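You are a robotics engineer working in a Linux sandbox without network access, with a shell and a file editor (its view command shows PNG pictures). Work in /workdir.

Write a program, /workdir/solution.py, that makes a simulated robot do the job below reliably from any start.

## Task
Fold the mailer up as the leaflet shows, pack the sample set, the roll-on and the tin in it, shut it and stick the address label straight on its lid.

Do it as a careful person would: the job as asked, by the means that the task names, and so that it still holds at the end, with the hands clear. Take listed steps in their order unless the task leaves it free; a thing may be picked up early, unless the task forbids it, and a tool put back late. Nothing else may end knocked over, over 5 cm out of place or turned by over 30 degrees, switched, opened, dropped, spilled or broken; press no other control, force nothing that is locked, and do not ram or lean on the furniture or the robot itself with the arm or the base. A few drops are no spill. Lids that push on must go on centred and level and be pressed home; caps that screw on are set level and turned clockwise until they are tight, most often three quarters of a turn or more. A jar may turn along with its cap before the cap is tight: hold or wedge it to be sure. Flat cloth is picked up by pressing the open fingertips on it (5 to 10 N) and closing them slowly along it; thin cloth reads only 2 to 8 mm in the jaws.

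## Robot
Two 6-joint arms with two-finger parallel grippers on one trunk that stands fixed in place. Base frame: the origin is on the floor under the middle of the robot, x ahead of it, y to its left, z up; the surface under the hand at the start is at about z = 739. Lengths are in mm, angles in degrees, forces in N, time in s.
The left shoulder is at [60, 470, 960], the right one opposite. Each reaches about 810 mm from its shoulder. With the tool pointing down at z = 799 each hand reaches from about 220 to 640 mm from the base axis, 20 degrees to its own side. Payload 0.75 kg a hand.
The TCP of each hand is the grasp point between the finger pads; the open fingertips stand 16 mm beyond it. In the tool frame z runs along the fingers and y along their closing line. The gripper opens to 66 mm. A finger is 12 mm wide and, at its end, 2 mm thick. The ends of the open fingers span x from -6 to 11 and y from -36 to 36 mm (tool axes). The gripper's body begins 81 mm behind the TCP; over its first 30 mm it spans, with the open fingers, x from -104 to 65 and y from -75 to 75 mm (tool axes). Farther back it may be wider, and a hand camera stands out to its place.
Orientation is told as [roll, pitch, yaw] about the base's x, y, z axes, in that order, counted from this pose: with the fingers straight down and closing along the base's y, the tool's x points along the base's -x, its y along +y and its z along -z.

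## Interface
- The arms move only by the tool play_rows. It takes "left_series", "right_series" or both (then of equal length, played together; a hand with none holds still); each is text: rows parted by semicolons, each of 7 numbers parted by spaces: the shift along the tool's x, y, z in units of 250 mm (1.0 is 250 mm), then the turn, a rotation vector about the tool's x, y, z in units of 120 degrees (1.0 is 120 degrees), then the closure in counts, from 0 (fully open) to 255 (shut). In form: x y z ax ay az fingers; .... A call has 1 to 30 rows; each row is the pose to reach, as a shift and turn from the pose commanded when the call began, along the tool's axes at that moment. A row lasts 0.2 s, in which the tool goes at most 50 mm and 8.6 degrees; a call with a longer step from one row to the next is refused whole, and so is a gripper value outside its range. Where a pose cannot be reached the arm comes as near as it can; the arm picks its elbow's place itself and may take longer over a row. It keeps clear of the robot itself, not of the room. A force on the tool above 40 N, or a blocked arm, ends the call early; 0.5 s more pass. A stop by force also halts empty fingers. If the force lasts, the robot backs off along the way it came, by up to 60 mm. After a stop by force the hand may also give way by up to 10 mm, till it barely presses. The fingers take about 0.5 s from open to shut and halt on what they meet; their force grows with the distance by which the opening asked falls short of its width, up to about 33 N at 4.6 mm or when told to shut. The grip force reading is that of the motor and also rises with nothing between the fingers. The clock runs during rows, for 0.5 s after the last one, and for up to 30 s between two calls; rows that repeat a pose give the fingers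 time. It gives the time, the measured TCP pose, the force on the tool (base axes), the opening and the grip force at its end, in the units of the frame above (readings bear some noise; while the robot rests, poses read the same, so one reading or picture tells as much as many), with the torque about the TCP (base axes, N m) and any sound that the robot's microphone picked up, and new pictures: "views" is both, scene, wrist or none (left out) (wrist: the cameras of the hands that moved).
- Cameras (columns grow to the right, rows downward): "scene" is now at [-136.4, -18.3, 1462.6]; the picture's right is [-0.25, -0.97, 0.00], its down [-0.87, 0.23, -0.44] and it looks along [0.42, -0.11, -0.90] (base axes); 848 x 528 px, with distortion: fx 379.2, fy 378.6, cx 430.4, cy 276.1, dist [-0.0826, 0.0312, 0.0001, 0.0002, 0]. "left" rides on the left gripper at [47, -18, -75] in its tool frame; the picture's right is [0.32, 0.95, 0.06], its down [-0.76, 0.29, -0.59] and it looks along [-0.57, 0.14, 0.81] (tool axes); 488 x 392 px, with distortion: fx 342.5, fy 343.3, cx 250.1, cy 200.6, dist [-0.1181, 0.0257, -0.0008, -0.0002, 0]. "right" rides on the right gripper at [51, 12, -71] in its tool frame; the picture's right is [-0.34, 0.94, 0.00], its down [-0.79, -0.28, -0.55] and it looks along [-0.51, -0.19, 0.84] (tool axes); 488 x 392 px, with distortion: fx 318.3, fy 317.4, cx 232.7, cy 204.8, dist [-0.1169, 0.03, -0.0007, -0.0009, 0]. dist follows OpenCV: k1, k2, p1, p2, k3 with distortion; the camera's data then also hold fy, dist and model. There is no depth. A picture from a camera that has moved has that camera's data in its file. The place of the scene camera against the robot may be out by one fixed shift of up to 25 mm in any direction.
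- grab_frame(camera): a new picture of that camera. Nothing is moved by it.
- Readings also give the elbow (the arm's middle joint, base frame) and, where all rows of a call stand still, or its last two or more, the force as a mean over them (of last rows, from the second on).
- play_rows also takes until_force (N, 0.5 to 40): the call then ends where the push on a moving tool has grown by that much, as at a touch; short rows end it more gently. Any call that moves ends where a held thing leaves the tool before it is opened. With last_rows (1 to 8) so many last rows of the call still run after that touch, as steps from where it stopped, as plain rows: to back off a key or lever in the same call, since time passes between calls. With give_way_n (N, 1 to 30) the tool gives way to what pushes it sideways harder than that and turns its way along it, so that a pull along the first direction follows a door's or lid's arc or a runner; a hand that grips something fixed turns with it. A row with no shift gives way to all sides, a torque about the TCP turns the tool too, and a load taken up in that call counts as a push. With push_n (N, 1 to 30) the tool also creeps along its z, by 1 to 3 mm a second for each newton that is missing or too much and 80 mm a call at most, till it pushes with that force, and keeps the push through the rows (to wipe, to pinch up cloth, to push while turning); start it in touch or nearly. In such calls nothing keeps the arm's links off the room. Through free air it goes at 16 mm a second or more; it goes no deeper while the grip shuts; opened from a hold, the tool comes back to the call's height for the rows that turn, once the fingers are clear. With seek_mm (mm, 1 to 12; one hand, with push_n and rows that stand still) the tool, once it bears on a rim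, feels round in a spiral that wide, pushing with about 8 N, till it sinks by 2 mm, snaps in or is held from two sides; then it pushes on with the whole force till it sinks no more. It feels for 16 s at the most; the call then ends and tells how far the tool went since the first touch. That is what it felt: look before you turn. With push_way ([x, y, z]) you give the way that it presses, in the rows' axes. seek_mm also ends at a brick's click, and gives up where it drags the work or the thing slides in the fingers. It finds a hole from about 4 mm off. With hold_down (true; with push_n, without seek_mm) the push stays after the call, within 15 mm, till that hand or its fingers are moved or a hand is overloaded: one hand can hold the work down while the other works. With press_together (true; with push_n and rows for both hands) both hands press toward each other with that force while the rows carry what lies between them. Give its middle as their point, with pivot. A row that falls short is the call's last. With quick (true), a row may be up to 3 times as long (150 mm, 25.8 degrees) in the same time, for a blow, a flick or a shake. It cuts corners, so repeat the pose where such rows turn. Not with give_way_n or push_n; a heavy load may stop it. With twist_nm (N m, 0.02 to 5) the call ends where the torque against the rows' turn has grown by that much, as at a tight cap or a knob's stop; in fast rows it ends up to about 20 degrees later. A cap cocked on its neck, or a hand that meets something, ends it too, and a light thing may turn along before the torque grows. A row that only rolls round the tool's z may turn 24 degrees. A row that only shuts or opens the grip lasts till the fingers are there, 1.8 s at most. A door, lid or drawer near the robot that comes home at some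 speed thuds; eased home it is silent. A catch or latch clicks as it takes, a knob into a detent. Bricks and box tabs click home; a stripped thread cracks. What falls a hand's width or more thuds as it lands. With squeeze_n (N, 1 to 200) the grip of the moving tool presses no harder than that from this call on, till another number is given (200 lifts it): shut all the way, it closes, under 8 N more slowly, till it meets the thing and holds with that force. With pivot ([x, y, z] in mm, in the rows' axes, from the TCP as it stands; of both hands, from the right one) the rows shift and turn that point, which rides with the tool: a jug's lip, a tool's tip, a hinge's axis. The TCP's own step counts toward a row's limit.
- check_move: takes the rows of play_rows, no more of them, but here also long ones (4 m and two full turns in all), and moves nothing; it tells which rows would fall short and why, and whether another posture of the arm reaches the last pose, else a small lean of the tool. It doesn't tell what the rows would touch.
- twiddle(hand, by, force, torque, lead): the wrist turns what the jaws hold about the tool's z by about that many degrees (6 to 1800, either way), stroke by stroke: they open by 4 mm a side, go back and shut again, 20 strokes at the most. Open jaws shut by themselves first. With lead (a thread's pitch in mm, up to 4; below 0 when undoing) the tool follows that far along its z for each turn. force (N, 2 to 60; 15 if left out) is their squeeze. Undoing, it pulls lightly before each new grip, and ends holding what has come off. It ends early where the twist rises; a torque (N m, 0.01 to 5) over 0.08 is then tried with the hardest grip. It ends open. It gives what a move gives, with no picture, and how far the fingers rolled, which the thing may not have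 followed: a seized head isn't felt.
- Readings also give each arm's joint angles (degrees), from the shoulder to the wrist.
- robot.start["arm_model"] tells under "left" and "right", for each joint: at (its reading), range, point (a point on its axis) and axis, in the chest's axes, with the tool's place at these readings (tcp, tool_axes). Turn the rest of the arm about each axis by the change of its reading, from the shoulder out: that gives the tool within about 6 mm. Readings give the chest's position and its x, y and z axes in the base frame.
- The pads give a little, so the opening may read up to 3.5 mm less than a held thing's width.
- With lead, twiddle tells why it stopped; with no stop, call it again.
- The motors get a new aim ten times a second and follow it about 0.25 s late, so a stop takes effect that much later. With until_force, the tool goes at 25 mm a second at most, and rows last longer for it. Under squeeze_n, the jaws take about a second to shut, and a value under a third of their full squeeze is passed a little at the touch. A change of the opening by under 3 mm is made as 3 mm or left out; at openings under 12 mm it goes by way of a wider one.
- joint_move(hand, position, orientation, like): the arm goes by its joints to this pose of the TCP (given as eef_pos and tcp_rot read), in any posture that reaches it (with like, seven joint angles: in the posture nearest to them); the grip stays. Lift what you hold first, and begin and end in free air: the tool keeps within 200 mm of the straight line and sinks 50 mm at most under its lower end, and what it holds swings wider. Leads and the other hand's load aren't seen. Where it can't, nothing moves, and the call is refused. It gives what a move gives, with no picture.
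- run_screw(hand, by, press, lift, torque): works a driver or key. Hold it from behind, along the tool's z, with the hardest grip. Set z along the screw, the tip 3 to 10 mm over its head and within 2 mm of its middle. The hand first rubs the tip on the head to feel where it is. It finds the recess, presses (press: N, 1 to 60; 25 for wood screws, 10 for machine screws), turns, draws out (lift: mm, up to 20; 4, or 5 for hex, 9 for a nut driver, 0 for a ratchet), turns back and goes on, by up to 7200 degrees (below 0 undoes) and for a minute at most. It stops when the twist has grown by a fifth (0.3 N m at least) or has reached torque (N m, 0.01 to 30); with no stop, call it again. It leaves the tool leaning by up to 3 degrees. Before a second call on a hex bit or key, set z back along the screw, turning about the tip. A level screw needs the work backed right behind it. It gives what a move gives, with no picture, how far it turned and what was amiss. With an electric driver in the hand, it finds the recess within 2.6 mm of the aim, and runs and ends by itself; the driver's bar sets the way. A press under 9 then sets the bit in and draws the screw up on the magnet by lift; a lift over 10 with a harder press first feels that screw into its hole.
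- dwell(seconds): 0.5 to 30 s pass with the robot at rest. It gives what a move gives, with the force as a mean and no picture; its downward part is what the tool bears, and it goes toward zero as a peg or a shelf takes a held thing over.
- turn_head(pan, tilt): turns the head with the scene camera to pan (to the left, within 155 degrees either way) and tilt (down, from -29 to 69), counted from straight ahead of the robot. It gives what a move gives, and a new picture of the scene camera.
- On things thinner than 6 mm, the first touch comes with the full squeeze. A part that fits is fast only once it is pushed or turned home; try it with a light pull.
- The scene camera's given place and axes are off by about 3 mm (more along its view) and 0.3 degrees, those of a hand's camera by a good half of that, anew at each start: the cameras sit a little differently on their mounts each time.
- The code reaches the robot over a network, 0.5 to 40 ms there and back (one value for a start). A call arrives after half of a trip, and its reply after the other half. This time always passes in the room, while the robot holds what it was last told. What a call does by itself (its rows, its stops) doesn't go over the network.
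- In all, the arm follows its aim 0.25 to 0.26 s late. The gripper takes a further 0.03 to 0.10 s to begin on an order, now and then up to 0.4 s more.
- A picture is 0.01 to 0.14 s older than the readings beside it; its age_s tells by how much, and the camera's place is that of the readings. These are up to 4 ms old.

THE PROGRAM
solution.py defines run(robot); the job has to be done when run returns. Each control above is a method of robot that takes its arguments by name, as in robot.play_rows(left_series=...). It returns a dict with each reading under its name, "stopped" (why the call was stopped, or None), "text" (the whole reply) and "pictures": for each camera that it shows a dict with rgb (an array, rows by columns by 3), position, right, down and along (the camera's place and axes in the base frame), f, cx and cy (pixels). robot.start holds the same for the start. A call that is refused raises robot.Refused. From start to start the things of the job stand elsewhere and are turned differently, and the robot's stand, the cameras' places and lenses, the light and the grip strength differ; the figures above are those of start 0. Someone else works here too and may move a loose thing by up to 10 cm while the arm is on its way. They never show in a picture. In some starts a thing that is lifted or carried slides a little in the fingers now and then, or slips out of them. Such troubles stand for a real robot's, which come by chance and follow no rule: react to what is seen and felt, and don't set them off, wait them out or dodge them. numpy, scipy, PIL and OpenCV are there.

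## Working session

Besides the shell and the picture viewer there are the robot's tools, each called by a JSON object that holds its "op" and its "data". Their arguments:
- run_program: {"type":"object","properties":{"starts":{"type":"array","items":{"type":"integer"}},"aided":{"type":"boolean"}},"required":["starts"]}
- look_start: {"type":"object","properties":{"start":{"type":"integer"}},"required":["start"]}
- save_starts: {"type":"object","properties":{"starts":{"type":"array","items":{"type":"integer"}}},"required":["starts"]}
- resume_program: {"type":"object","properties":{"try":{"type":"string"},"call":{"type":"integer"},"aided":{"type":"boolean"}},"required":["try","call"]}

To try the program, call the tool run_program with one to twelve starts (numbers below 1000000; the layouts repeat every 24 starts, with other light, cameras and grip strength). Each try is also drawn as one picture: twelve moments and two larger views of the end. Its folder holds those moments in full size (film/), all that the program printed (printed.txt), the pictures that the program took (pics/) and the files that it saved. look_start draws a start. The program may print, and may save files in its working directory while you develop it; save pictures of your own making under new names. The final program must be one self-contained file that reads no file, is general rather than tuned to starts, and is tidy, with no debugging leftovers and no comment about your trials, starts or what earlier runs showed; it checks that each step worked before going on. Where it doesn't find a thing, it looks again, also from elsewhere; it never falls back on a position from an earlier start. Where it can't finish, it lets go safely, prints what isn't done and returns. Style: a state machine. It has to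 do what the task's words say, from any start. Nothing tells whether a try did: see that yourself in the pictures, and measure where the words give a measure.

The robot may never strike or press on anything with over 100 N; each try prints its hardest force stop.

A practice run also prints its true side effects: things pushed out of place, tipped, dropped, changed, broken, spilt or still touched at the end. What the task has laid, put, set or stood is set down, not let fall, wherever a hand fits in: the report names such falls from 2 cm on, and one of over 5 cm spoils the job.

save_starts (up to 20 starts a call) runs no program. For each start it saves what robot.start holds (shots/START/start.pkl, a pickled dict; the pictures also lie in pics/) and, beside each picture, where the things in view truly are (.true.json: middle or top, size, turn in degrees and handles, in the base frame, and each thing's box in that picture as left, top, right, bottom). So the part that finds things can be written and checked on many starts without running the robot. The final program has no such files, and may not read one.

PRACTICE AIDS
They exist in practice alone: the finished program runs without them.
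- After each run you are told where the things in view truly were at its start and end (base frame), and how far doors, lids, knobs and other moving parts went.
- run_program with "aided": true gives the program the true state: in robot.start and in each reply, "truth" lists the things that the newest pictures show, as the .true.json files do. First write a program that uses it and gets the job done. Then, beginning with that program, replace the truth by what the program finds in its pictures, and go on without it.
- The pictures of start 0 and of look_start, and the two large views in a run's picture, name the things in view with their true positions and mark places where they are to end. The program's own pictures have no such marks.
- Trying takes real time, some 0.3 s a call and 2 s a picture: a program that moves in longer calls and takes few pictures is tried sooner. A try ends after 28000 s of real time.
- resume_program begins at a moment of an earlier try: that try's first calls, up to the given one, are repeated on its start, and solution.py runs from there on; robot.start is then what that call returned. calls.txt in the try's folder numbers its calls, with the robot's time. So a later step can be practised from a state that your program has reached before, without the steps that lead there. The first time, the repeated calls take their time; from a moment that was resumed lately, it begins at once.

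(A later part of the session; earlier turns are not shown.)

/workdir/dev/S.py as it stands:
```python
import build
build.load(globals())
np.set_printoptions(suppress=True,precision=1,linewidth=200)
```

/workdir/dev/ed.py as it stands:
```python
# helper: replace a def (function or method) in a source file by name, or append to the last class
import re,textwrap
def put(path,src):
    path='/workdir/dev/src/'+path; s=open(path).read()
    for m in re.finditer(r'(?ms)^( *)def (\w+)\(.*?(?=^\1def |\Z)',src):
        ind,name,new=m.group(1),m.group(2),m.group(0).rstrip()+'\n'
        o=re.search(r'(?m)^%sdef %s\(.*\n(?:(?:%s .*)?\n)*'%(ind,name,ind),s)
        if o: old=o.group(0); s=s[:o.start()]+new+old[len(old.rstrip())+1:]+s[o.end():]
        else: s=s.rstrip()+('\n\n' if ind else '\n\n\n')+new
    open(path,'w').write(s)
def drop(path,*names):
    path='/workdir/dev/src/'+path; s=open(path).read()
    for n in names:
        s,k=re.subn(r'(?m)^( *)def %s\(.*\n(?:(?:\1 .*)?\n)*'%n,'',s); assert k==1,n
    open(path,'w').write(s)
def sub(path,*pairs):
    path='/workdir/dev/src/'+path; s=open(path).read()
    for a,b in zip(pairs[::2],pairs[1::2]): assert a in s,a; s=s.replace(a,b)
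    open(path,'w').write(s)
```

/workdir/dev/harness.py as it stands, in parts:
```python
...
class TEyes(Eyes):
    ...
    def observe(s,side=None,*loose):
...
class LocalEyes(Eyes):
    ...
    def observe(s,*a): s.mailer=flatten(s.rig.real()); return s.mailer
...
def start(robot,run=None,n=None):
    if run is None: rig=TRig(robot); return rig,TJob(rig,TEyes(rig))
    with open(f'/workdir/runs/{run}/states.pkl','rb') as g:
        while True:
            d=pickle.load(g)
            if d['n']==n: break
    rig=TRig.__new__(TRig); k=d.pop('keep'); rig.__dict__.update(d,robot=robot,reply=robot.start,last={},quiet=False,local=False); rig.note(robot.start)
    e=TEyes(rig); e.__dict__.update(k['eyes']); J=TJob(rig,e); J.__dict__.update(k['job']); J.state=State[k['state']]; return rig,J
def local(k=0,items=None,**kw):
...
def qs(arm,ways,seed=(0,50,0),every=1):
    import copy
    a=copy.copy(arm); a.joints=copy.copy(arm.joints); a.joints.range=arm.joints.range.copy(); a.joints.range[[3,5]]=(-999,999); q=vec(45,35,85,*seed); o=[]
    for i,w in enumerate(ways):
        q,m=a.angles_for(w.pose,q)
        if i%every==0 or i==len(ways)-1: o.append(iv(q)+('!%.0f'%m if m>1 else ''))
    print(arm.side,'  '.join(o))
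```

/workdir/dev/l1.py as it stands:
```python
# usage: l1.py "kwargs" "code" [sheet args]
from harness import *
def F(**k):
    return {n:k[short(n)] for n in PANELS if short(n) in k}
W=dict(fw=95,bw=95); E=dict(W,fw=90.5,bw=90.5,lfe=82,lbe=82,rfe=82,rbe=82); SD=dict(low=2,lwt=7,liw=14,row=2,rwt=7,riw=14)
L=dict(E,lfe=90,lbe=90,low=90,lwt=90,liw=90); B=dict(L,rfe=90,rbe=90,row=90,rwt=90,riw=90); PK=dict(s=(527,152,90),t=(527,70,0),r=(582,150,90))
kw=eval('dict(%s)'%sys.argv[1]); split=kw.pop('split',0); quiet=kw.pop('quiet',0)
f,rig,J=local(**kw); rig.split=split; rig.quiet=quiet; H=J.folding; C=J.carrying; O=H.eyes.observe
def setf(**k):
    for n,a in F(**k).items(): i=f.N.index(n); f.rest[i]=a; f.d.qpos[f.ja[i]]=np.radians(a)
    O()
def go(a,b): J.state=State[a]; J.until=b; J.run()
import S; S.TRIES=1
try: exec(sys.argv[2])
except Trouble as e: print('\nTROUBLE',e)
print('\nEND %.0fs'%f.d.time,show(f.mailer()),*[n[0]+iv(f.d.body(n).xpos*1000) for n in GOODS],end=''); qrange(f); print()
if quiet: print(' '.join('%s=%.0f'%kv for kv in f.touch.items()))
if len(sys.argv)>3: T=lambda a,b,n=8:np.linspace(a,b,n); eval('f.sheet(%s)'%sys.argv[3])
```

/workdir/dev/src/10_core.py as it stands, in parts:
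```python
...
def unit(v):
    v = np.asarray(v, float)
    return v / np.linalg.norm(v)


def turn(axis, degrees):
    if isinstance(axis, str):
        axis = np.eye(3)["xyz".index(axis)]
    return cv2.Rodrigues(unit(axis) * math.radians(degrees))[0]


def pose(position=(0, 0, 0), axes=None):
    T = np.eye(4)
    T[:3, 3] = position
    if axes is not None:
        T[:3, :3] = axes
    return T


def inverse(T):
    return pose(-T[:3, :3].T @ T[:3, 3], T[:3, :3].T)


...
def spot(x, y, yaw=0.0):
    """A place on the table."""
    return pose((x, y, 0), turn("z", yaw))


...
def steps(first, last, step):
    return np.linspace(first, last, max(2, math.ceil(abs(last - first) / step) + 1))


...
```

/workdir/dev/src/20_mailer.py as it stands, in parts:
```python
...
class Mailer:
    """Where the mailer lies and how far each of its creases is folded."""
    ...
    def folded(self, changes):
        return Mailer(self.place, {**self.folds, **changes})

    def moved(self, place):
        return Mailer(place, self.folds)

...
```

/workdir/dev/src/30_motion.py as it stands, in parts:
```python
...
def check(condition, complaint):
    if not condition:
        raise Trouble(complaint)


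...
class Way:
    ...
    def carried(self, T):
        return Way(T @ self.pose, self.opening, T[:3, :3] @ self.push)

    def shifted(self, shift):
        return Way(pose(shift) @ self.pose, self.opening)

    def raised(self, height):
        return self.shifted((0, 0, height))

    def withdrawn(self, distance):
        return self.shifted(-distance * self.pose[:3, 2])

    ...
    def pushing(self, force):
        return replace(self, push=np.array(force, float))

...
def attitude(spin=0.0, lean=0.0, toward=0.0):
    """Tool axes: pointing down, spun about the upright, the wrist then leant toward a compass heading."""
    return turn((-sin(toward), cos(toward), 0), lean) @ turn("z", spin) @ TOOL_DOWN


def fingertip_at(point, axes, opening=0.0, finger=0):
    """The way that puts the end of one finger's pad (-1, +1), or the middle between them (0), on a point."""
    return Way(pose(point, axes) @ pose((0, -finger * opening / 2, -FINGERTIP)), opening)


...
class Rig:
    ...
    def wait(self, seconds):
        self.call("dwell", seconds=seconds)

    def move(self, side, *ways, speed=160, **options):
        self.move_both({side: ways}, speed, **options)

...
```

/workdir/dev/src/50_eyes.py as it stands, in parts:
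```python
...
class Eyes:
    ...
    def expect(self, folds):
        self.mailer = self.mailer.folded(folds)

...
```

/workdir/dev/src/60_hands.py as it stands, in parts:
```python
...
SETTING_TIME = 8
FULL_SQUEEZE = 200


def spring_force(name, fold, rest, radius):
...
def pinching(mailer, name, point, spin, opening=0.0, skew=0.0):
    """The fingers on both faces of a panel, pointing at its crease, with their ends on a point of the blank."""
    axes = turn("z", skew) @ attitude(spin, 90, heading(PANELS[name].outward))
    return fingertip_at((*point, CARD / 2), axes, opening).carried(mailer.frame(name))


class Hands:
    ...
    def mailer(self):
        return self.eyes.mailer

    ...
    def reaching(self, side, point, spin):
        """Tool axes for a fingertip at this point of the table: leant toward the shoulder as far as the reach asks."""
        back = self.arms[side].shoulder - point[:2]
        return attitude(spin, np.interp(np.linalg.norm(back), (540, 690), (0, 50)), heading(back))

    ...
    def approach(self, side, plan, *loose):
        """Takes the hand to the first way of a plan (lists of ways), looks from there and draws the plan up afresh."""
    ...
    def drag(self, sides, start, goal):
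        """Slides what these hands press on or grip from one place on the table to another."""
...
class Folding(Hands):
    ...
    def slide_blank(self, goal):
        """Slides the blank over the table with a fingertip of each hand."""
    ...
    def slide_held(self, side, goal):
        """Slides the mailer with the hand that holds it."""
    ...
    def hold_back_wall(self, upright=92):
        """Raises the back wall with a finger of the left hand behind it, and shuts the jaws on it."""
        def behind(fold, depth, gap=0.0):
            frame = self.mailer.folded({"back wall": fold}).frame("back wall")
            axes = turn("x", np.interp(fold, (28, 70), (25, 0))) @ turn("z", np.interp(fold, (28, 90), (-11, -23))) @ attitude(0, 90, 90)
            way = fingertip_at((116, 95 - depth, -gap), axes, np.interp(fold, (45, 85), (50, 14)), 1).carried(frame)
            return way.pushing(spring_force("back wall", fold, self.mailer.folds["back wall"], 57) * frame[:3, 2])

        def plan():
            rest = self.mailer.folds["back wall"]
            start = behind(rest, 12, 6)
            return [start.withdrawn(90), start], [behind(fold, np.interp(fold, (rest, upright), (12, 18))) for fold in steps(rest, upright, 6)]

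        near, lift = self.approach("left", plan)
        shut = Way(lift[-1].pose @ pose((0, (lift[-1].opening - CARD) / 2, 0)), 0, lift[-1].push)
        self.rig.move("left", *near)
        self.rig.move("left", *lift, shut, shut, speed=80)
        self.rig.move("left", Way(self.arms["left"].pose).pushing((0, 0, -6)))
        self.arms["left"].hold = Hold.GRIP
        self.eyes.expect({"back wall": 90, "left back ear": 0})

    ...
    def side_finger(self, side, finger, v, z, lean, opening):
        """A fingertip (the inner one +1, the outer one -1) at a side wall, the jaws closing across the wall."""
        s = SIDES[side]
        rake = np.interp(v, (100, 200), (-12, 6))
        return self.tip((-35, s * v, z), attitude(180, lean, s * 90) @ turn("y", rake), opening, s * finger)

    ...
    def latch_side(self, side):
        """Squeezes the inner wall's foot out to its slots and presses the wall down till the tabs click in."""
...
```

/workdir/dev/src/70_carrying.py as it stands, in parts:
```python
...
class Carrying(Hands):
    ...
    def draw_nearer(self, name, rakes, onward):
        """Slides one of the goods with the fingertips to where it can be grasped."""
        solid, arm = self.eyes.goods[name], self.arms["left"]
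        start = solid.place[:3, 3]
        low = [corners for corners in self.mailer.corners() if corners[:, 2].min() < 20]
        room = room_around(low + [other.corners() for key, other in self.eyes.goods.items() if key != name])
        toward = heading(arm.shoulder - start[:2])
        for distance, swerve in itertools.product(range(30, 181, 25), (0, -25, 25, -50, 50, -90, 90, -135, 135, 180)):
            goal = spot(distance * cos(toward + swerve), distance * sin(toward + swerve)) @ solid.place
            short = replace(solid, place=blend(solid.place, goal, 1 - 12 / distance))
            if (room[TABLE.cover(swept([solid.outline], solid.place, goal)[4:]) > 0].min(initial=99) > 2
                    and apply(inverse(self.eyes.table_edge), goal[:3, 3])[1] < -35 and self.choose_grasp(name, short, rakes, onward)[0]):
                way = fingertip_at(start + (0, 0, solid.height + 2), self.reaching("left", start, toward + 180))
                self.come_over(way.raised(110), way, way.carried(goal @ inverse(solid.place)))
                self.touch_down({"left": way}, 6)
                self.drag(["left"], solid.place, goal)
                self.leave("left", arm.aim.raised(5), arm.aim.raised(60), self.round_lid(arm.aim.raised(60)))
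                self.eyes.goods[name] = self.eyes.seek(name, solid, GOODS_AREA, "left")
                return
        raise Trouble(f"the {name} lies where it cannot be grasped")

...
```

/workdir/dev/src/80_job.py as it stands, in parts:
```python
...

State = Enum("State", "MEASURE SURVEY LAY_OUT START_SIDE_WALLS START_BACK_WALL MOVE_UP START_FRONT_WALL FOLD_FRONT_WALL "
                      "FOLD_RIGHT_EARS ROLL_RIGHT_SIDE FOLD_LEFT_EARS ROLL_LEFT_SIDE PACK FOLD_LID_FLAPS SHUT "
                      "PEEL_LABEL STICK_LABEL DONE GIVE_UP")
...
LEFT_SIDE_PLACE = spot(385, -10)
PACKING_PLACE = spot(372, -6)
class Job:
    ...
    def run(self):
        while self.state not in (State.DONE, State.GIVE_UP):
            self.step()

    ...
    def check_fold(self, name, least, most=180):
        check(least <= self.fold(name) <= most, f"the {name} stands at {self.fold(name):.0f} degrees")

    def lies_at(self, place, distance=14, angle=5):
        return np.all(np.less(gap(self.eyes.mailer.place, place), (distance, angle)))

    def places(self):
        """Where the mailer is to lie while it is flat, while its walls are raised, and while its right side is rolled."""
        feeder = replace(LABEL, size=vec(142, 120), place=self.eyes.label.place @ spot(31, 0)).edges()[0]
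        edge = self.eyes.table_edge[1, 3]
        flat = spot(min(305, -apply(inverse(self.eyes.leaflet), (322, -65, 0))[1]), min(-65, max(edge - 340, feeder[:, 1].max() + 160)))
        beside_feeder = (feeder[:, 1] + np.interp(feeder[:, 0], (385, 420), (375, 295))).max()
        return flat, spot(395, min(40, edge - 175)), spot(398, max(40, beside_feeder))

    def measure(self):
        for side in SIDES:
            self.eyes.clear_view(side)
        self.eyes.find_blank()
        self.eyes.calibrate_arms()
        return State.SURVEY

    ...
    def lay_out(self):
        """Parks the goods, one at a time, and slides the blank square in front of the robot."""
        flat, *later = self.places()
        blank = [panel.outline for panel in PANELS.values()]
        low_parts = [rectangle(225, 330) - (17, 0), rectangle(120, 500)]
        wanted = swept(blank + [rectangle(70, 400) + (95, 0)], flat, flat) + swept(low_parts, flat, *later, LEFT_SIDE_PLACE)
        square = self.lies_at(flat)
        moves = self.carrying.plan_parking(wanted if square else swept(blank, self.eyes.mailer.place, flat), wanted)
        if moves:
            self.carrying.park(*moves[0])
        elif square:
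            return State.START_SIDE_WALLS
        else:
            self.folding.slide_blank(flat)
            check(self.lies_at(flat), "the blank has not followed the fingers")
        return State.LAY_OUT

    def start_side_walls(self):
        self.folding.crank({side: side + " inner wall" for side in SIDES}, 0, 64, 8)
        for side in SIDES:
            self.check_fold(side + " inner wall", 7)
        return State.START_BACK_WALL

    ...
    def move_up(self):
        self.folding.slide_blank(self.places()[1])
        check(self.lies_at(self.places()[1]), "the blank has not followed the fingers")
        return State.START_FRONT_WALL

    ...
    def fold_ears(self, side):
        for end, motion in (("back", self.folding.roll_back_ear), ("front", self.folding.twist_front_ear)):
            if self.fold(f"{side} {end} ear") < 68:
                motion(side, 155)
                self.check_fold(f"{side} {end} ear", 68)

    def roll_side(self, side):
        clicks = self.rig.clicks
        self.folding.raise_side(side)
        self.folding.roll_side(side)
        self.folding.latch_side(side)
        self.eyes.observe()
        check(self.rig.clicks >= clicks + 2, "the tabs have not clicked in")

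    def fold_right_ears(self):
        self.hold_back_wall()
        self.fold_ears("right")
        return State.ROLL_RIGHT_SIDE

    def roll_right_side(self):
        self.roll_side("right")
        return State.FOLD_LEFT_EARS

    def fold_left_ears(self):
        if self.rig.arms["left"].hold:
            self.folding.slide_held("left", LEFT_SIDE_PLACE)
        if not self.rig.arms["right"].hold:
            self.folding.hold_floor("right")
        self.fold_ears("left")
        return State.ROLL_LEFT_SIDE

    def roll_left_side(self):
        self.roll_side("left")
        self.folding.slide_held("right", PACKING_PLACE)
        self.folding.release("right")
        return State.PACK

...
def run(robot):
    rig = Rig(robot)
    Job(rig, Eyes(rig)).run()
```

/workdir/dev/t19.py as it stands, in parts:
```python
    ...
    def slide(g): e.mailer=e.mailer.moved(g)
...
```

```bash
cd /workdir/dev
cat > e_.py <<'E'
from ed import *
put('60_hands.py','''
    def hold_front_wall(self):
        def grip(fold, opening):
            return pinching(self.mailer.folded({"front wall": fold}), "front wall", (-107, -50), 90, opening, 22)

        def plan():
            near = grip(self.mailer.folds["front wall"], 26)
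            return [near.withdrawn(90), near], [grip(89, 12), grip(89, 0), grip(89, 0)]

        near, shut = self.approach("right", plan)
        self.rig.move("right", *near, *shut)
        self.keep_hold("right")

    def keep_hold(self, side):
        self.rig.move(side, Way(self.arms[side].pose).pushing((0, 0, -8)))
        self.arms[side].hold = Hold.GRIP

    def raise_side(self, side, tilt=5):
        """The other hand tilts the mailer, so that a finger gets under this side wall and bends it up for good."""
        holder = self.arms[OTHER[side]]

        def plan():
            path = [self.side_finger(side, -1, *key, FULL_OPENING) for key in
                    ((260, 8, 25), (240, 9, 27), (232, 25, 30), (212, 52, 35), (180, 80, 35), (140, 98, 35), (105, 100, 35))]
            return [path[0].raised(100), path[0]], path

        down, path = self.approach(side, plan)
        level, edge = holder.aim, self.mailer.place @ spot(0, -SIDES[side] * 99)
        self.rig.move(side, *down)
        self.rig.move(holder.side, level.carried(edge @ pose(axes=turn("x", SIDES[side] * tilt)) @ inverse(edge)).pushing((0, 0, -2)), speed=10)
        self.rig.move(side, *path[:3], speed=50)
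        self.rig.move(holder.side, level, speed=10)
        self.rig.move(side, *path[3:], speed=90)
        self.rig.wait(SETTING_TIME / 4)
        self.rig.move(side, *path[-2:2:-1], path[3].shifted((0, SIDES[side] * 45, 10)), down[0].raised(30))
        self.eyes.expect({side + " outer wall": 25, side + " wall top": 4, side + " inner wall": 30})
        self.eyes.observe(side, side + " outer wall", side + " inner wall")

    def roll_side(self, side, goal, steep=69):
        """Rolls a raised side wall up over the ears, creases its top and rolls on; half way, the mailer is slid to the goal."""
        def riding(lean, share=1.0):
            depth, slack, inward = (np.interp(lean, (0, steep), values) for values in ((20, 7), (0, 3.5), (0, 10)))
            way = self.side_finger(side, 1, 90.5 - depth * sin(lean), 74 - depth * cos(lean), lean, (9.3 + slack + depth * sin(lean)) / cos(lean))
            return way.pushing(share * self.mailer.place[:3, :3] @ (0, -SIDES[side] * inward, -np.interp(lean, (0, 50), (8, 21))))

        up = [self.side_finger(side, 1, *key) for key in
              ((235, 22, 42, 0), (195, 26, 42, 0), (163, 62, 50, 15), (135, 83, 60, 35), (100, 92, 68, 55), (86, 86, steep, 58))]
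        self.rig.move(side, up[0].raised(120), up[0])
        self.rig.move(side, *up, *(riding(steep, share) for share in steps(0, 1, 0.125)), speed=70)
        self.rig.wait(SETTING_TIME)
        self.rig.move(side, *map(riding, steps(steep, 35, 9)), riding(35, 0.4), speed=70)
        if gap(self.mailer.place, goal)[0] > 15:
            self.drag(SIDES, self.mailer.place, goal)
            self.keep_hold(OTHER[side])
            self.eyes.mailer = self.mailer.moved(goal)
        self.rig.move(side, *map(riding, steps(35, 0, 9)), speed=70)
        self.eyes.expect({f"{side} {name}": 90 for name in ("outer wall", "wall top", "inner wall", "front ear", "back ear")})
        self.eyes.observe()
''')
drop('60_hands.py','hold_floor')
sub('60_hands.py','''        self.rig.move("left", Way(self.arms["left"].pose).pushing((0, 0, -6)))
        self.arms["left"].hold = Hold.GRIP
''','''        self.keep_hold("left")
''')
drop('80_job.py','start_side_walls')
sub('80_job.py','START_SIDE_WALLS START_BACK','START_BACK','return State.START_SIDE_WALLS','return State.START_BACK_WALL',
'''            self.folding.slide_blank(flat)
            check(self.lies_at(flat), "the blank has not followed the fingers")
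''','''            self.slide(flat)
''','''        self.folding.slide_blank(self.places()[1])
        check(self.lies_at(self.places()[1]), "the blank has not followed the fingers")
''','''        self.slide(self.places()[1])
''','''    def measure(self):''','''    def slide(self, place):
        for _ in range(3):
            if not self.lies_at(place):
                self.folding.slide_blank(place)
        check(self.lies_at(place), "the blank has not followed the fingers")

    def measure(self):''')
put('80_job.py','''
    def roll_side(self, side):
        clicks = self.rig.clicks
        self.folding.raise_side(side)
        self.check_fold(side + " outer wall", 12)
        self.folding.roll_side(side, LEFT_SIDE_PLACE)
        self.folding.latch_side(side)
        self.eyes.observe()
        check(self.rig.clicks >= clicks + 2, "the tabs have not clicked in")

    def fold_left_ears(self):
        if not self.rig.arms["right"].hold:
            self.folding.hold_front_wall()
        self.fold_ears("left")
        return State.ROLL_LEFT_SIDE
''')
sub('70_carrying.py','''                way = fingertip_at(start + (0, 0, solid.height + 2), self.reaching("left", start, toward + 180))
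''','''                behind = start - 9 * unit(goal[:3, 3] - start)
                way = fingertip_at(behind + (0, 0, solid.height + 2), self.reaching("left", behind, toward + 180))
''')
E
python3 e_.py; grep -n "def __init__\|def sheet" sim.py; time python3 l1.py "k=0,place=(395,40,0),rest=F(fw=86,bw=42,lbe=20),items=PK" "J.hold_back_wall(); setf(rfe=82,rbe=80); go('ROLL_RIGHT_SIDE','PACK')" 2>&1 | cut -c1-200 | tail -62
```

```text
14:    def __init__(s,place=(315,-80,0),folds={},spring=1.0,kc=2.4e-5,mu=.5,mut=.5,muf=1.0,items=(),feeder=(440,-350,0),neg=-1,err=0,seed=0,hard=.1,top=1.3):
132:    def sheet(s,times,views=((180,35),),cols=4,**kw):
Traceback (most recent call last):
  File "/workdir/dev/l1.py", line 8, in <module>
    f,rig,J=local(**kw); rig.split=split; rig.quiet=quiet; H=J.folding; C=J.carrying; O=H.eyes.observe
            ~~~~~^^^^^^
  File "/workdir/dev/harness.py", line 115, in local
    f=sim.Fake(**{'place':(*tr['mailer']['centre'][:2],tr['mailer']['yaw']+90),'feeder':(*FD[:2,3],heading(FD[:3,0])),'items':its,**kw}); rig=TRig(f)
TypeError: Fake.__init__() got an unexpected keyword argument 'rest'
real	0m1.825s
user	0m1.051s
sys	0m0.330s
```

```bash
cd /workdir/dev && time python3 l1.py "k=0,place=(395,40,0),folds=F(fw=86,bw=42,lbe=20),items=PK" "rig.quiet=1; J.hold_back_wall(); rig.quiet=0; setf(rfe=82,rbe=80); go('ROLL_RIGHT_SIDE','PACK')" 2>&1 | cut -c1-180 | sed 's/ \[[LR] lag.*//' | tail -66
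```

```text
  39 75s latch_side:388 (395 -16 y2) lid:-2 low:0 rlw:82 | R.f+:row=34 R.f-:riw=37 
  40 76s latch_side:382 (394 -16 y1) lid:-3 low:1 rlw:84 | L.f+:lbe=19 R.f-:riw=18 R.f+:row=17 
  41 77s latch_side:384 (394 -17 y1) low:0 |  
  42 77s latch_side:384 (394 -16 y2) | R.rail:rlw=3 R.cam:rlw=2 
  43 78s latch_side:388 (394 -16 y1) lid:-2 | R.f+:row=34 R.f-:riw=34 
  44 79s release:86 rlw:83 |  
  45 82s release:88 (388 -17 y-1 t2) bw:89 lid:-1 low:1 lbe:0 rlw:51 | L.f+:lbe=27 R.cam:rlw=7 
## 45 82s FOLD_LEFT_EARS 
  46 86s hold_front_wall:434 (387 -17 y-1) |   q 20,-7,119,23,60,-80
  47 88s hold_front_wall:434  |  
  48 90s hold_front_wall:435 (388 -16 y0) fw:90 bw:90 low:0 | R.f+:fw=37 R.f-:fw=34 
  49 90s keep_hold:439 (389 -18 y0) fw:89 low:1 lbe:-1 | L.f+:bw=14 L.f-:bw=12 
  50 91s release:86 (389 -20 y0) bw:87 low:0 lbe:13 |  
  51 94s release:88 (388 -21 y0) fw:90 | L.f-:lbe=1 
  52 95s roll_in:284 (388 -22 y0) fw:89 |   q 10,11,111,51,85,-74
  53 97s roll_in:284 fw:90 |  
  54 98s roll_in:285 (389 -22 y0) |  
  55 103s roll_in:286 (393 -24 y-4) fw:91 lid:-2 low:-1 lbe:135 llw:-2 | L.f-:lbe=3 L.d405:llw=7 L.f+:bw=5 
  56 111s roll_in:287 (393 -25 y-4) lbe:136 | L.f-:lbe=2 
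  57 113s roll_in:288 (386 -17 y0) fw:89 lid:-1 lbe:80 llw:0 |  
  58 115s roll_in:288 (385 -14 y0) |  
  59 120s twist:307 (383 -13 y0) |   q 41,7,100,-11,82,133
  60 121s twist:307 (383 -12 y0) |  
  61 128s twist:308 (373 -7 y-1) fw:90 lfe:130 | L.f+:lfe=46 L.f-:lfe=105 L.f-:fw=82 
  62 136s twist:309 (373 -5 y0) lfe:140 |  
  63 140s twist:312 (380 -11 y0) fw:89 lfe:82 | L.f-:fw=40 L.f-:lfe=71 L.d405:lid=2 
  64 142s twist:312 (379 -10 y0) |  
## 64 142s ROLL_LEFT_SIDE 
  65 144s raise_side:338 (380 -9 y0) |   q 24,-8,121,-155,-53,13
  66 146s raise_side:338  |  
  67 147s raise_side:340  |  
  68 149s raise_side:341 (388 -18 y0 t6) |  
  69 150s raise_side:342 (391 -20 y-1 t6) |  
  70 151s raise_side:343 (387 -18 y0) low:5 lwt:4 liw:5 | L.f-:liw=2 
  71 154s raise_side:344 (385 -16 y0) fw:90 low:48 lwt:20 liw:67 lfe:87 lbe:85 |  
  72 156s raise_side:345 (386 -17 y0) low:43 liw:72 lbe:84 | L.f-:liw=1 
  73 159s raise_side:346 (384 -13 y0) fw:89 low:16 lwt:5 liw:37 lfe:82 lbe:80 |  
  74 160s roll_side:359 (383 -11 y0) low:18 |  
  75 166s roll_side:360 (387 -17 y2) low:85 lwt:78 liw:39 lfe:89 lbe:89 | L.f+:liw=20 L.f-:low=10 
  76 174s roll_side:361 (390 -25 y2) |  
  77 176s roll_side:362 (388 -20 y1) low:88 lwt:87 liw:53 lfe:90 lbe:90 |  
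  78 178s roll_side:367 (387 -16 y1) low:90 lwt:90 liw:90 lbe:91 | L.f+:liw=16 L.f-:low=11 click
  79 180s latch_side:378 (387 -16 y0) | L.f-:low=3 
  80 182s latch_side:379 (385 -13 y1) lbe:90 | L.f-:low=36 L.f+:liw=34 
  81 184s latch_side:380 (387 -14 y0) | L.f-:low=10 
  82 184s latch_side:382 (386 -13 y0) | L.f-:low=19 L.f+:liw=16 
  83 185s latch_side:384 (385 -12 y0) |  
  84 186s latch_side:384 (386 -12 y0) |  
  85 187s latch_side:388 (387 -15 y0) | L.f+:liw=36 
  86 188s latch_side:382 (387 -14 y0) fw:90 | L.f+:liw=17 L.f-:low=17 
  87 188s latch_side:384 fw:89 |  
  88 189s latch_side:384 (387 -13 y0) |  
  89 190s latch_side:388 (388 -15 y0) |  
  90 191s latch_side:382 (387 -15 y0) | L.f+:liw=18 L.f-:low=18 
  91 192s latch_side:384 (387 -14 y0) |  
  92 193s latch_side:384 (388 -14 y0) |  
  93 194s latch_side:388 (389 -16 y0) |  
  94 195s release:86 (388 -17 y0) fw:90 |  
  95 197s release:88 (387 -14 y0) fw:89 |  
  96 199s drag:107 (361 -6 y0) fw:90 |  
  97 200s slide_held:132 (361 -8 y0) |  
  98 201s release:86 (362 -8 y0) fw:89 |  
  99 204s release:88  |  
END 203s (362 -8 y0) fw:89 bw:87 low:90 lwt:90 liw:90 lfe:90 lbe:90 row:90 rwt:90 riw:90 rfe:90 rbe:90 rlw:51 s527,152,0 r582,150,0 t527,70,0
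 left [  -7.   -9.   66. -174.  -84. -150.] [ 61.  53. 135.  97.  85. 152.] min|j5| 20.0
 right [  19.   -8.   53. -174.  -84.  -81.] [ 56.  57. 121.  38.  80. 146.] min|j5| 23.0
real	1m37.577s
user	1m34.455s
sys	0m0.169s
```

```bash
cd /workdir/dev && time python3 l1.py "k=0,place=(395,40,0),folds=F(fw=86,bw=42,lbe=20),items=PK" "rig.quiet=1; J.hold_back_wall(); rig.quiet=0; setf(rfe=82,rbe=80); go('ROLL_RIGHT_SIDE','FOLD_LEFT_EARS')" 2>&1 | cut -c1-200 | head -22
```

```text
## 12 23s ROLL_RIGHT_SIDE 
  13 26s raise_side:338 (402 92 y2) fw:86 bw:89 rfe:82 rbe:80 | leaflet:tf=0 R.f+:floor=20 R.f-:floor=22 L.f+:llw=22 L.f+:lbe=27 L.f+:bw=29 L.f-:lbe=25 L.f-:bw=32 R.rail:lid=7  q 32,-3,115,-156,-52,18
  14 27s raise_side:338 (402 93 y2) | L.f+:lbe=15  [R lag 0,0,0 F 0,0,0 o66]
  15 29s raise_side:340  |   [R lag -1,0,-1 F 0,0,0 o66]
  16 30s raise_side:341 (405 92 y2 t4) fw:87 low:1 lwt:3 row:-1 |   [L lag 2,0,3 F 0,-2,4 o3]
  17 31s raise_side:342 (407 93 y2 t4) bw:90 row:2 rwt:2 riw:2 | R.f+:riw=2  [R lag 1,-4,-1 F -1,-1,0 o66]
  18 32s raise_side:343 (403 94 y3) fw:86 bw:89 low:0 lwt:0 row:3 rwt:7 riw:9 |   [L lag 0,4,0 F -5,4,12 o3]
  19 35s raise_side:344 (402 93 y2) fw:85 row:55 rwt:18 riw:66 rfe:84 rbe:87 |   [R lag 0,0,0 F 0,-1,1 o66]
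  20 37s raise_side:345 row:53 riw:69 | R.f+:riw=1 
  21 40s raise_side:346 (401 92 y3) fw:86 bw:88 row:17 rwt:3 riw:36 rfe:82 rbe:79 |   [R lag 0,0,1 F 0,0,0 o66]
  22 42s roll_side:359 (400 91 y2) rbe:78 | L.f+:lbe=12 L.f-:lbe=14  [R lag 0,0,-1 F 0,0,0 o-0]
  23 47s roll_side:360 (399 92 y2) bw:89 row:86 rwt:77 riw:43 rfe:89 rbe:89 | L.f+:lbe=22 L.f-:lbe=26 R.f-:riw=16 R.f+:row=10  [R lag 1,2,-2 F 3,-5,20 o55]
  24 55s roll_side:361 (390 99 y-1) fw:87 bw:87 low:-1 lbe:3 row:83 rwt:71 riw:46 | R.f+:row=23 R.f-:riw=35 
  25 57s roll_side:362 (394 92 y0 t3) fw:88 lid:-2 low:1 lbe:1 row:87 riw:75 rlw:5 | L.f-:lbe=15 R.cam:rlw=32  [R lag -12,3,-4 F 1,7,0 o28]
  26 60s drag:107 (384 -16 y-2 t4) lbe:0 rlw:6 | L.f+:bw=20 L.f-:lbe=25 R.cam:rlw=19  [L lag -3,-8,3 F 1,-2,10 o3] [R lag -7,-3,-5 F 1,8,2 o28]
  27 61s keep_hold:439 (385 -18 y-2 t4) rwt:72 riw:74 |   [L lag 1,-2,-1 F -2,3,8 o3]
  28 63s roll_side:367 (392 -17 y1 t2) fw:87 bw:85 lid:-1 row:90 rwt:90 riw:90 rfe:91 rbe:91 rlw:84 | L.f+:bw=34 R.cam:rlw=41 click [R lag -1,-6,-8 F 0,-3,2 o10]
  29 65s latch_side:378 (397 -15 y4) lid:5 low:0 lbe:-2 rfe:90 rlw:95 | L.f+:bw=17 L.f-:lbe=21 R.rail:rlw=23 R.f+:row=7 R.wrist:rlw=34  [R lag 6,-1,12 F -7,-12,16 o38]
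  30 67s latch_side:379 (398 -15 y3) bw:86 lbe:-1 rlw:84 | L.f+:bw=10 R.f+:row=41 R.cam:rlw=9 R.f-:riw=47  [R lag 5,1,7 F 1,-1,7 o10]
  31 68s latch_side:380 (395 -16 y2) lid:-1 low:1 lbe:0 rlw:83 | L.f+:bw=19 R.wrist:rlw=16 R.f+:row=6  [R lag -1,-1,0 F -1,-1,0 o13]
  32 69s latch_side:382 (394 -17 y2) rlw:84 | L.f+:lbe=15 R.cam:rlw=2 R.f+:row=16 R.f-:riw=22  [R lag -1,0,0 F 1,1,-1 o10]
real	0m42.129s
user	0m40.481s
sys	0m0.316s
```

```bash
cd /workdir/dev && cat > t21.py <<'E'
from harness import *
f,rig,J=local(k=0,place=(398,100,0)); H=J.folding
def sf(side,finger,v,z,lean,opening,rake,u=-33):
    s=SIDES[side]; return H.tip((u,s*v,z),attitude(180,lean,s*90)@turn('y',rake),opening,s*finger)
for side,pl in (('right',(398,105)),('right',(398,40)),('right',(385,-10)),('left',(385,-10))):
  J.eyes.mailer=Mailer(spot(*pl))
  for rk in ((6,-2,-12,-12,-12),(6,3,0,0,-8),(6,0,-5,-5,-8)):
    W=[sf(side,1,235,22,42,0,rk[0]),sf(side,1,163,62,50,15,rk[1]),sf(side,1,84,72,69,54,rk[2]),sf(side,1,83,62,35,23,rk[2]),sf(side,1,90,54,0,9,rk[3]),sf(side,-1,100,12,0,38,rk[4])]
    print(pl,rk,end=' '); qs(rig.arms[side],W,(-150,-50,0))
E
python3 t21.py
```

```text
(398, 105) (6, -2, -12, -12, -12) right 35,31,122,-81,-29,-54  38,34,110,-92,-39,-38  39,51,92,-82,-58,-46  46,44,79,-134,-49,13  54,64,32,-170,-91,53  55,70,20,-170,-92,54!44
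(398, 105) (6, 3, 0, 0, -8) right 35,31,122,-81,-29,-54  40,32,113,-83,-34,-46  43,47,102,-62,-51,-61  50,39,89,-135,-32,15  58,55,50,-180,-75,58  56,69,31,-173,-85,55
(398, 105) (6, 0, -5, -5, -8) right 35,31,122,-81,-29,-54  38,33,111,-89,-37,-41  41,49,98,-71,-53,-55  48,41,85,-135,-39,14  56,58,44,-176,-81,55  56,69,31,-173,-85,55
(398, 40) (6, -2, -12, -12, -12) right 25,28,129,-84,-34,-61  30,30,118,-93,-43,-45  32,47,102,-84,-63,-53  40,38,93,-130,-48,2  50,49,63,-171,-76,47  51,55,59,-170,-74,47
(398, 40) (6, 3, 0, 0, -8) right 25,28,129,-84,-34,-61  31,29,122,-84,-39,-53  35,44,112,-66,-57,-66  44,32,103,-126,-31,0  54,42,74,-180,-64,54  52,53,63,-173,-69,49
(398, 40) (6, 0, -5, -5, -8) right 25,28,129,-84,-34,-61  30,29,120,-90,-41,-48  34,45,108,-74,-59,-61  42,34,99,-128,-38,1  52,45,70,-176,-69,50  52,53,63,-173,-69,49
(385, -10) (6, -2, -12, -12, -12) right 17,26,135,-86,-37,-68  23,27,126,-94,-46,-52  27,44,111,-86,-66,-59  36,32,104,-127,-46,-6  47,40,80,-171,-69,43  48,46,78,-170,-65,43
(385, -10) (6, 3, 0, 0, -8) right 17,26,135,-86,-37,-68  24,25,130,-85,-43,-60  29,41,121,-68,-61,-72  40,27,113,-119,-30,-12  51,34,89,-180,-56,51  50,44,81,-173,-61,46
(385, -10) (6, 0, -5, -5, -8) right 17,26,135,-86,-37,-68  23,26,128,-91,-45,-55  28,42,117,-76,-62,-66  38,29,110,-123,-37,-9  50,36,86,-176,-61,47  50,44,81,-173,-61,46
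(385, -10) (6, -2, -12, -12, -12) left 21,26,134,-84,-36,-67  26,28,124,-93,-45,-50  29,45,109,-85,-64,-58  38,34,101,-128,-46,-3  49,42,75,-170,-71,45  50,48,72,-170,-67,45
(385, -10) (6, 3, 0, 0, -8) left 21,26,134,-84,-36,-67  28,26,128,-83,-41,-58  32,42,119,-66,-60,-71  42,28,110,-121,-30,-8  53,37,85,-180,-59,53  51,46,76,-173,-63,48
(385, -10) (6, 0, -5, -5, -8) left 21,26,134,-84,-36,-67  27,27,126,-89,-43,-53  31,43,115,-74,-61,-65  40,30,107,-124,-37,-5  51,39,81,-176,-63,49  51,46,76,-173,-63,48
```

```bash
cd /workdir/dev && cat > e_.py <<'E'
from ed import *
sub('60_hands.py','rake = np.interp(v, (100, 200), (-12, 6))','rake = np.interp(v, (100, 200), (0, 6)) + np.interp(lean, (0, 25), (-11, 0))',
'''    def keep_hold(self, side):
        self.rig.move(side, Way(self.arms[side].pose).pushing((0, 0, -8)))''','''    def keep_hold(self, side):
        self.rig.move(side, Way(self.arms[side].pose).pushing((0, 0, -HOLDING_FORCE[side])))''',
'FULL_SQUEEZE = 200\n','FULL_SQUEEZE = 200\nHOLDING_FORCE = {"left": 7, "right": 18}\n')
sub('80_job.py','''        self.folding.slide_held("right", PACKING_PLACE)
''','''        if not self.lies_at(PACKING_PLACE, 20):
            self.folding.slide_held("right", PACKING_PLACE)
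''')
E
python3 e_.py; cat > exp.py <<'E'
import S; S.TRIES=2
rig,J=start(robot); J.run()
E
python3 l1.py "k=0,place=(395,40,0),folds=F(fw=86,bw=42,lbe=20),items=PK" "rig.quiet=1; J.hold_back_wall(); rig.quiet=0; setf(rfe=82,rbe=80); go('ROLL_RIGHT_SIDE','PACK')" 2>&1 | cut -c1-140 | sed 's/ \[[LR] lag.*//' | grep -v 'latch_side\| |  $' | tail -48
```

```text
## 12 23s ROLL_RIGHT_SIDE 
  13 26s raise_side:339 (400 92 y2) fw:86 bw:88 rfe:82 rbe:80 | leaflet:tf=0 R.f+:floor=20 R.f-:floor=22 L.f+:llw=22 L.f+:lbe=27 L.f+:bw=27 
  14 27s raise_side:339  | L.f+:lbe=11 L.f-:lbe=15 
  16 30s raise_side:342 (405 90 y3 t5) fw:87 bw:89 low:1 lwt:3 row:-1 | L.f+:lbe=18 
  17 31s raise_side:343 (406 91 y2 t4) fw:88 row:1 rwt:2 riw:2 | R.f+:riw=2 
  18 32s raise_side:344 (403 93 y2) fw:86 low:0 lwt:0 row:4 rwt:7 riw:8 | R.f+:riw=4 
  19 35s raise_side:345 (402 92 y2) fw:85 row:55 rwt:18 riw:65 rfe:84 rbe:87 | R.f+:riw=3 
  20 37s raise_side:346 (400 91 y2) row:49 riw:73 | R.f+:riw=1 
  22 42s roll_side:360 row:17 rwt:3 | L.f+:lbe=15 
  23 47s roll_side:361 (397 90 y2) fw:87 bw:89 row:82 rwt:61 riw:58 rfe:89 rbe:89 | R.f-:riw=18 R.f+:row=10 
  24 55s roll_side:362 (388 95 y-1) bw:88 low:-1 lbe:2 row:81 rwt:57 riw:62 | R.f-:riw=42 R.f+:row=26 
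  26 60s drag:108 (383 -15 y0) lbe:-1 rwt:38 riw:110 rbe:90 | L.f-:bw=25 R.f-:riw=30 
  27 61s keep_hold:440 (383 -17 y0) low:1 lbe:0 rwt:39 riw:109 rbe:89 | L.f+:bw=18 L.f-:bw=12 R.f+:row=10 R.f-:riw=14 
  28 63s roll_side:368 (383 -16 y0) fw:87 bw:87 low:0 row:90 rwt:61 riw:118 rfe:90 rbe:90 | L.f-:bw=26 R.f+:row=30 R.f-:riw=30 
  36 80s release:87 (380 -16 y0) | R.f+:row=35 R.f-:riw=35 
#! recover
  38 83s release:89 (380 -15 y-1) lbe:13 | L.f-:lbe=1 

END 84s (380 -15 y-1) fw:87 bw:87 lbe:13 row:90 rwt:90 riw:90 rfe:90 rbe:90 s527,152,0 r582,150,0 t527,70,0
 left [  -7.    2.   91.    0.   54. -150.] [ 40.  50. 131.  97.  80.  40.] min|j5| 54.0
 right [  31.   -4.   53. -172.  -68.  -61.] [ 56.  57. 122.   0.  80. 146.] min|j5| 23.0
```

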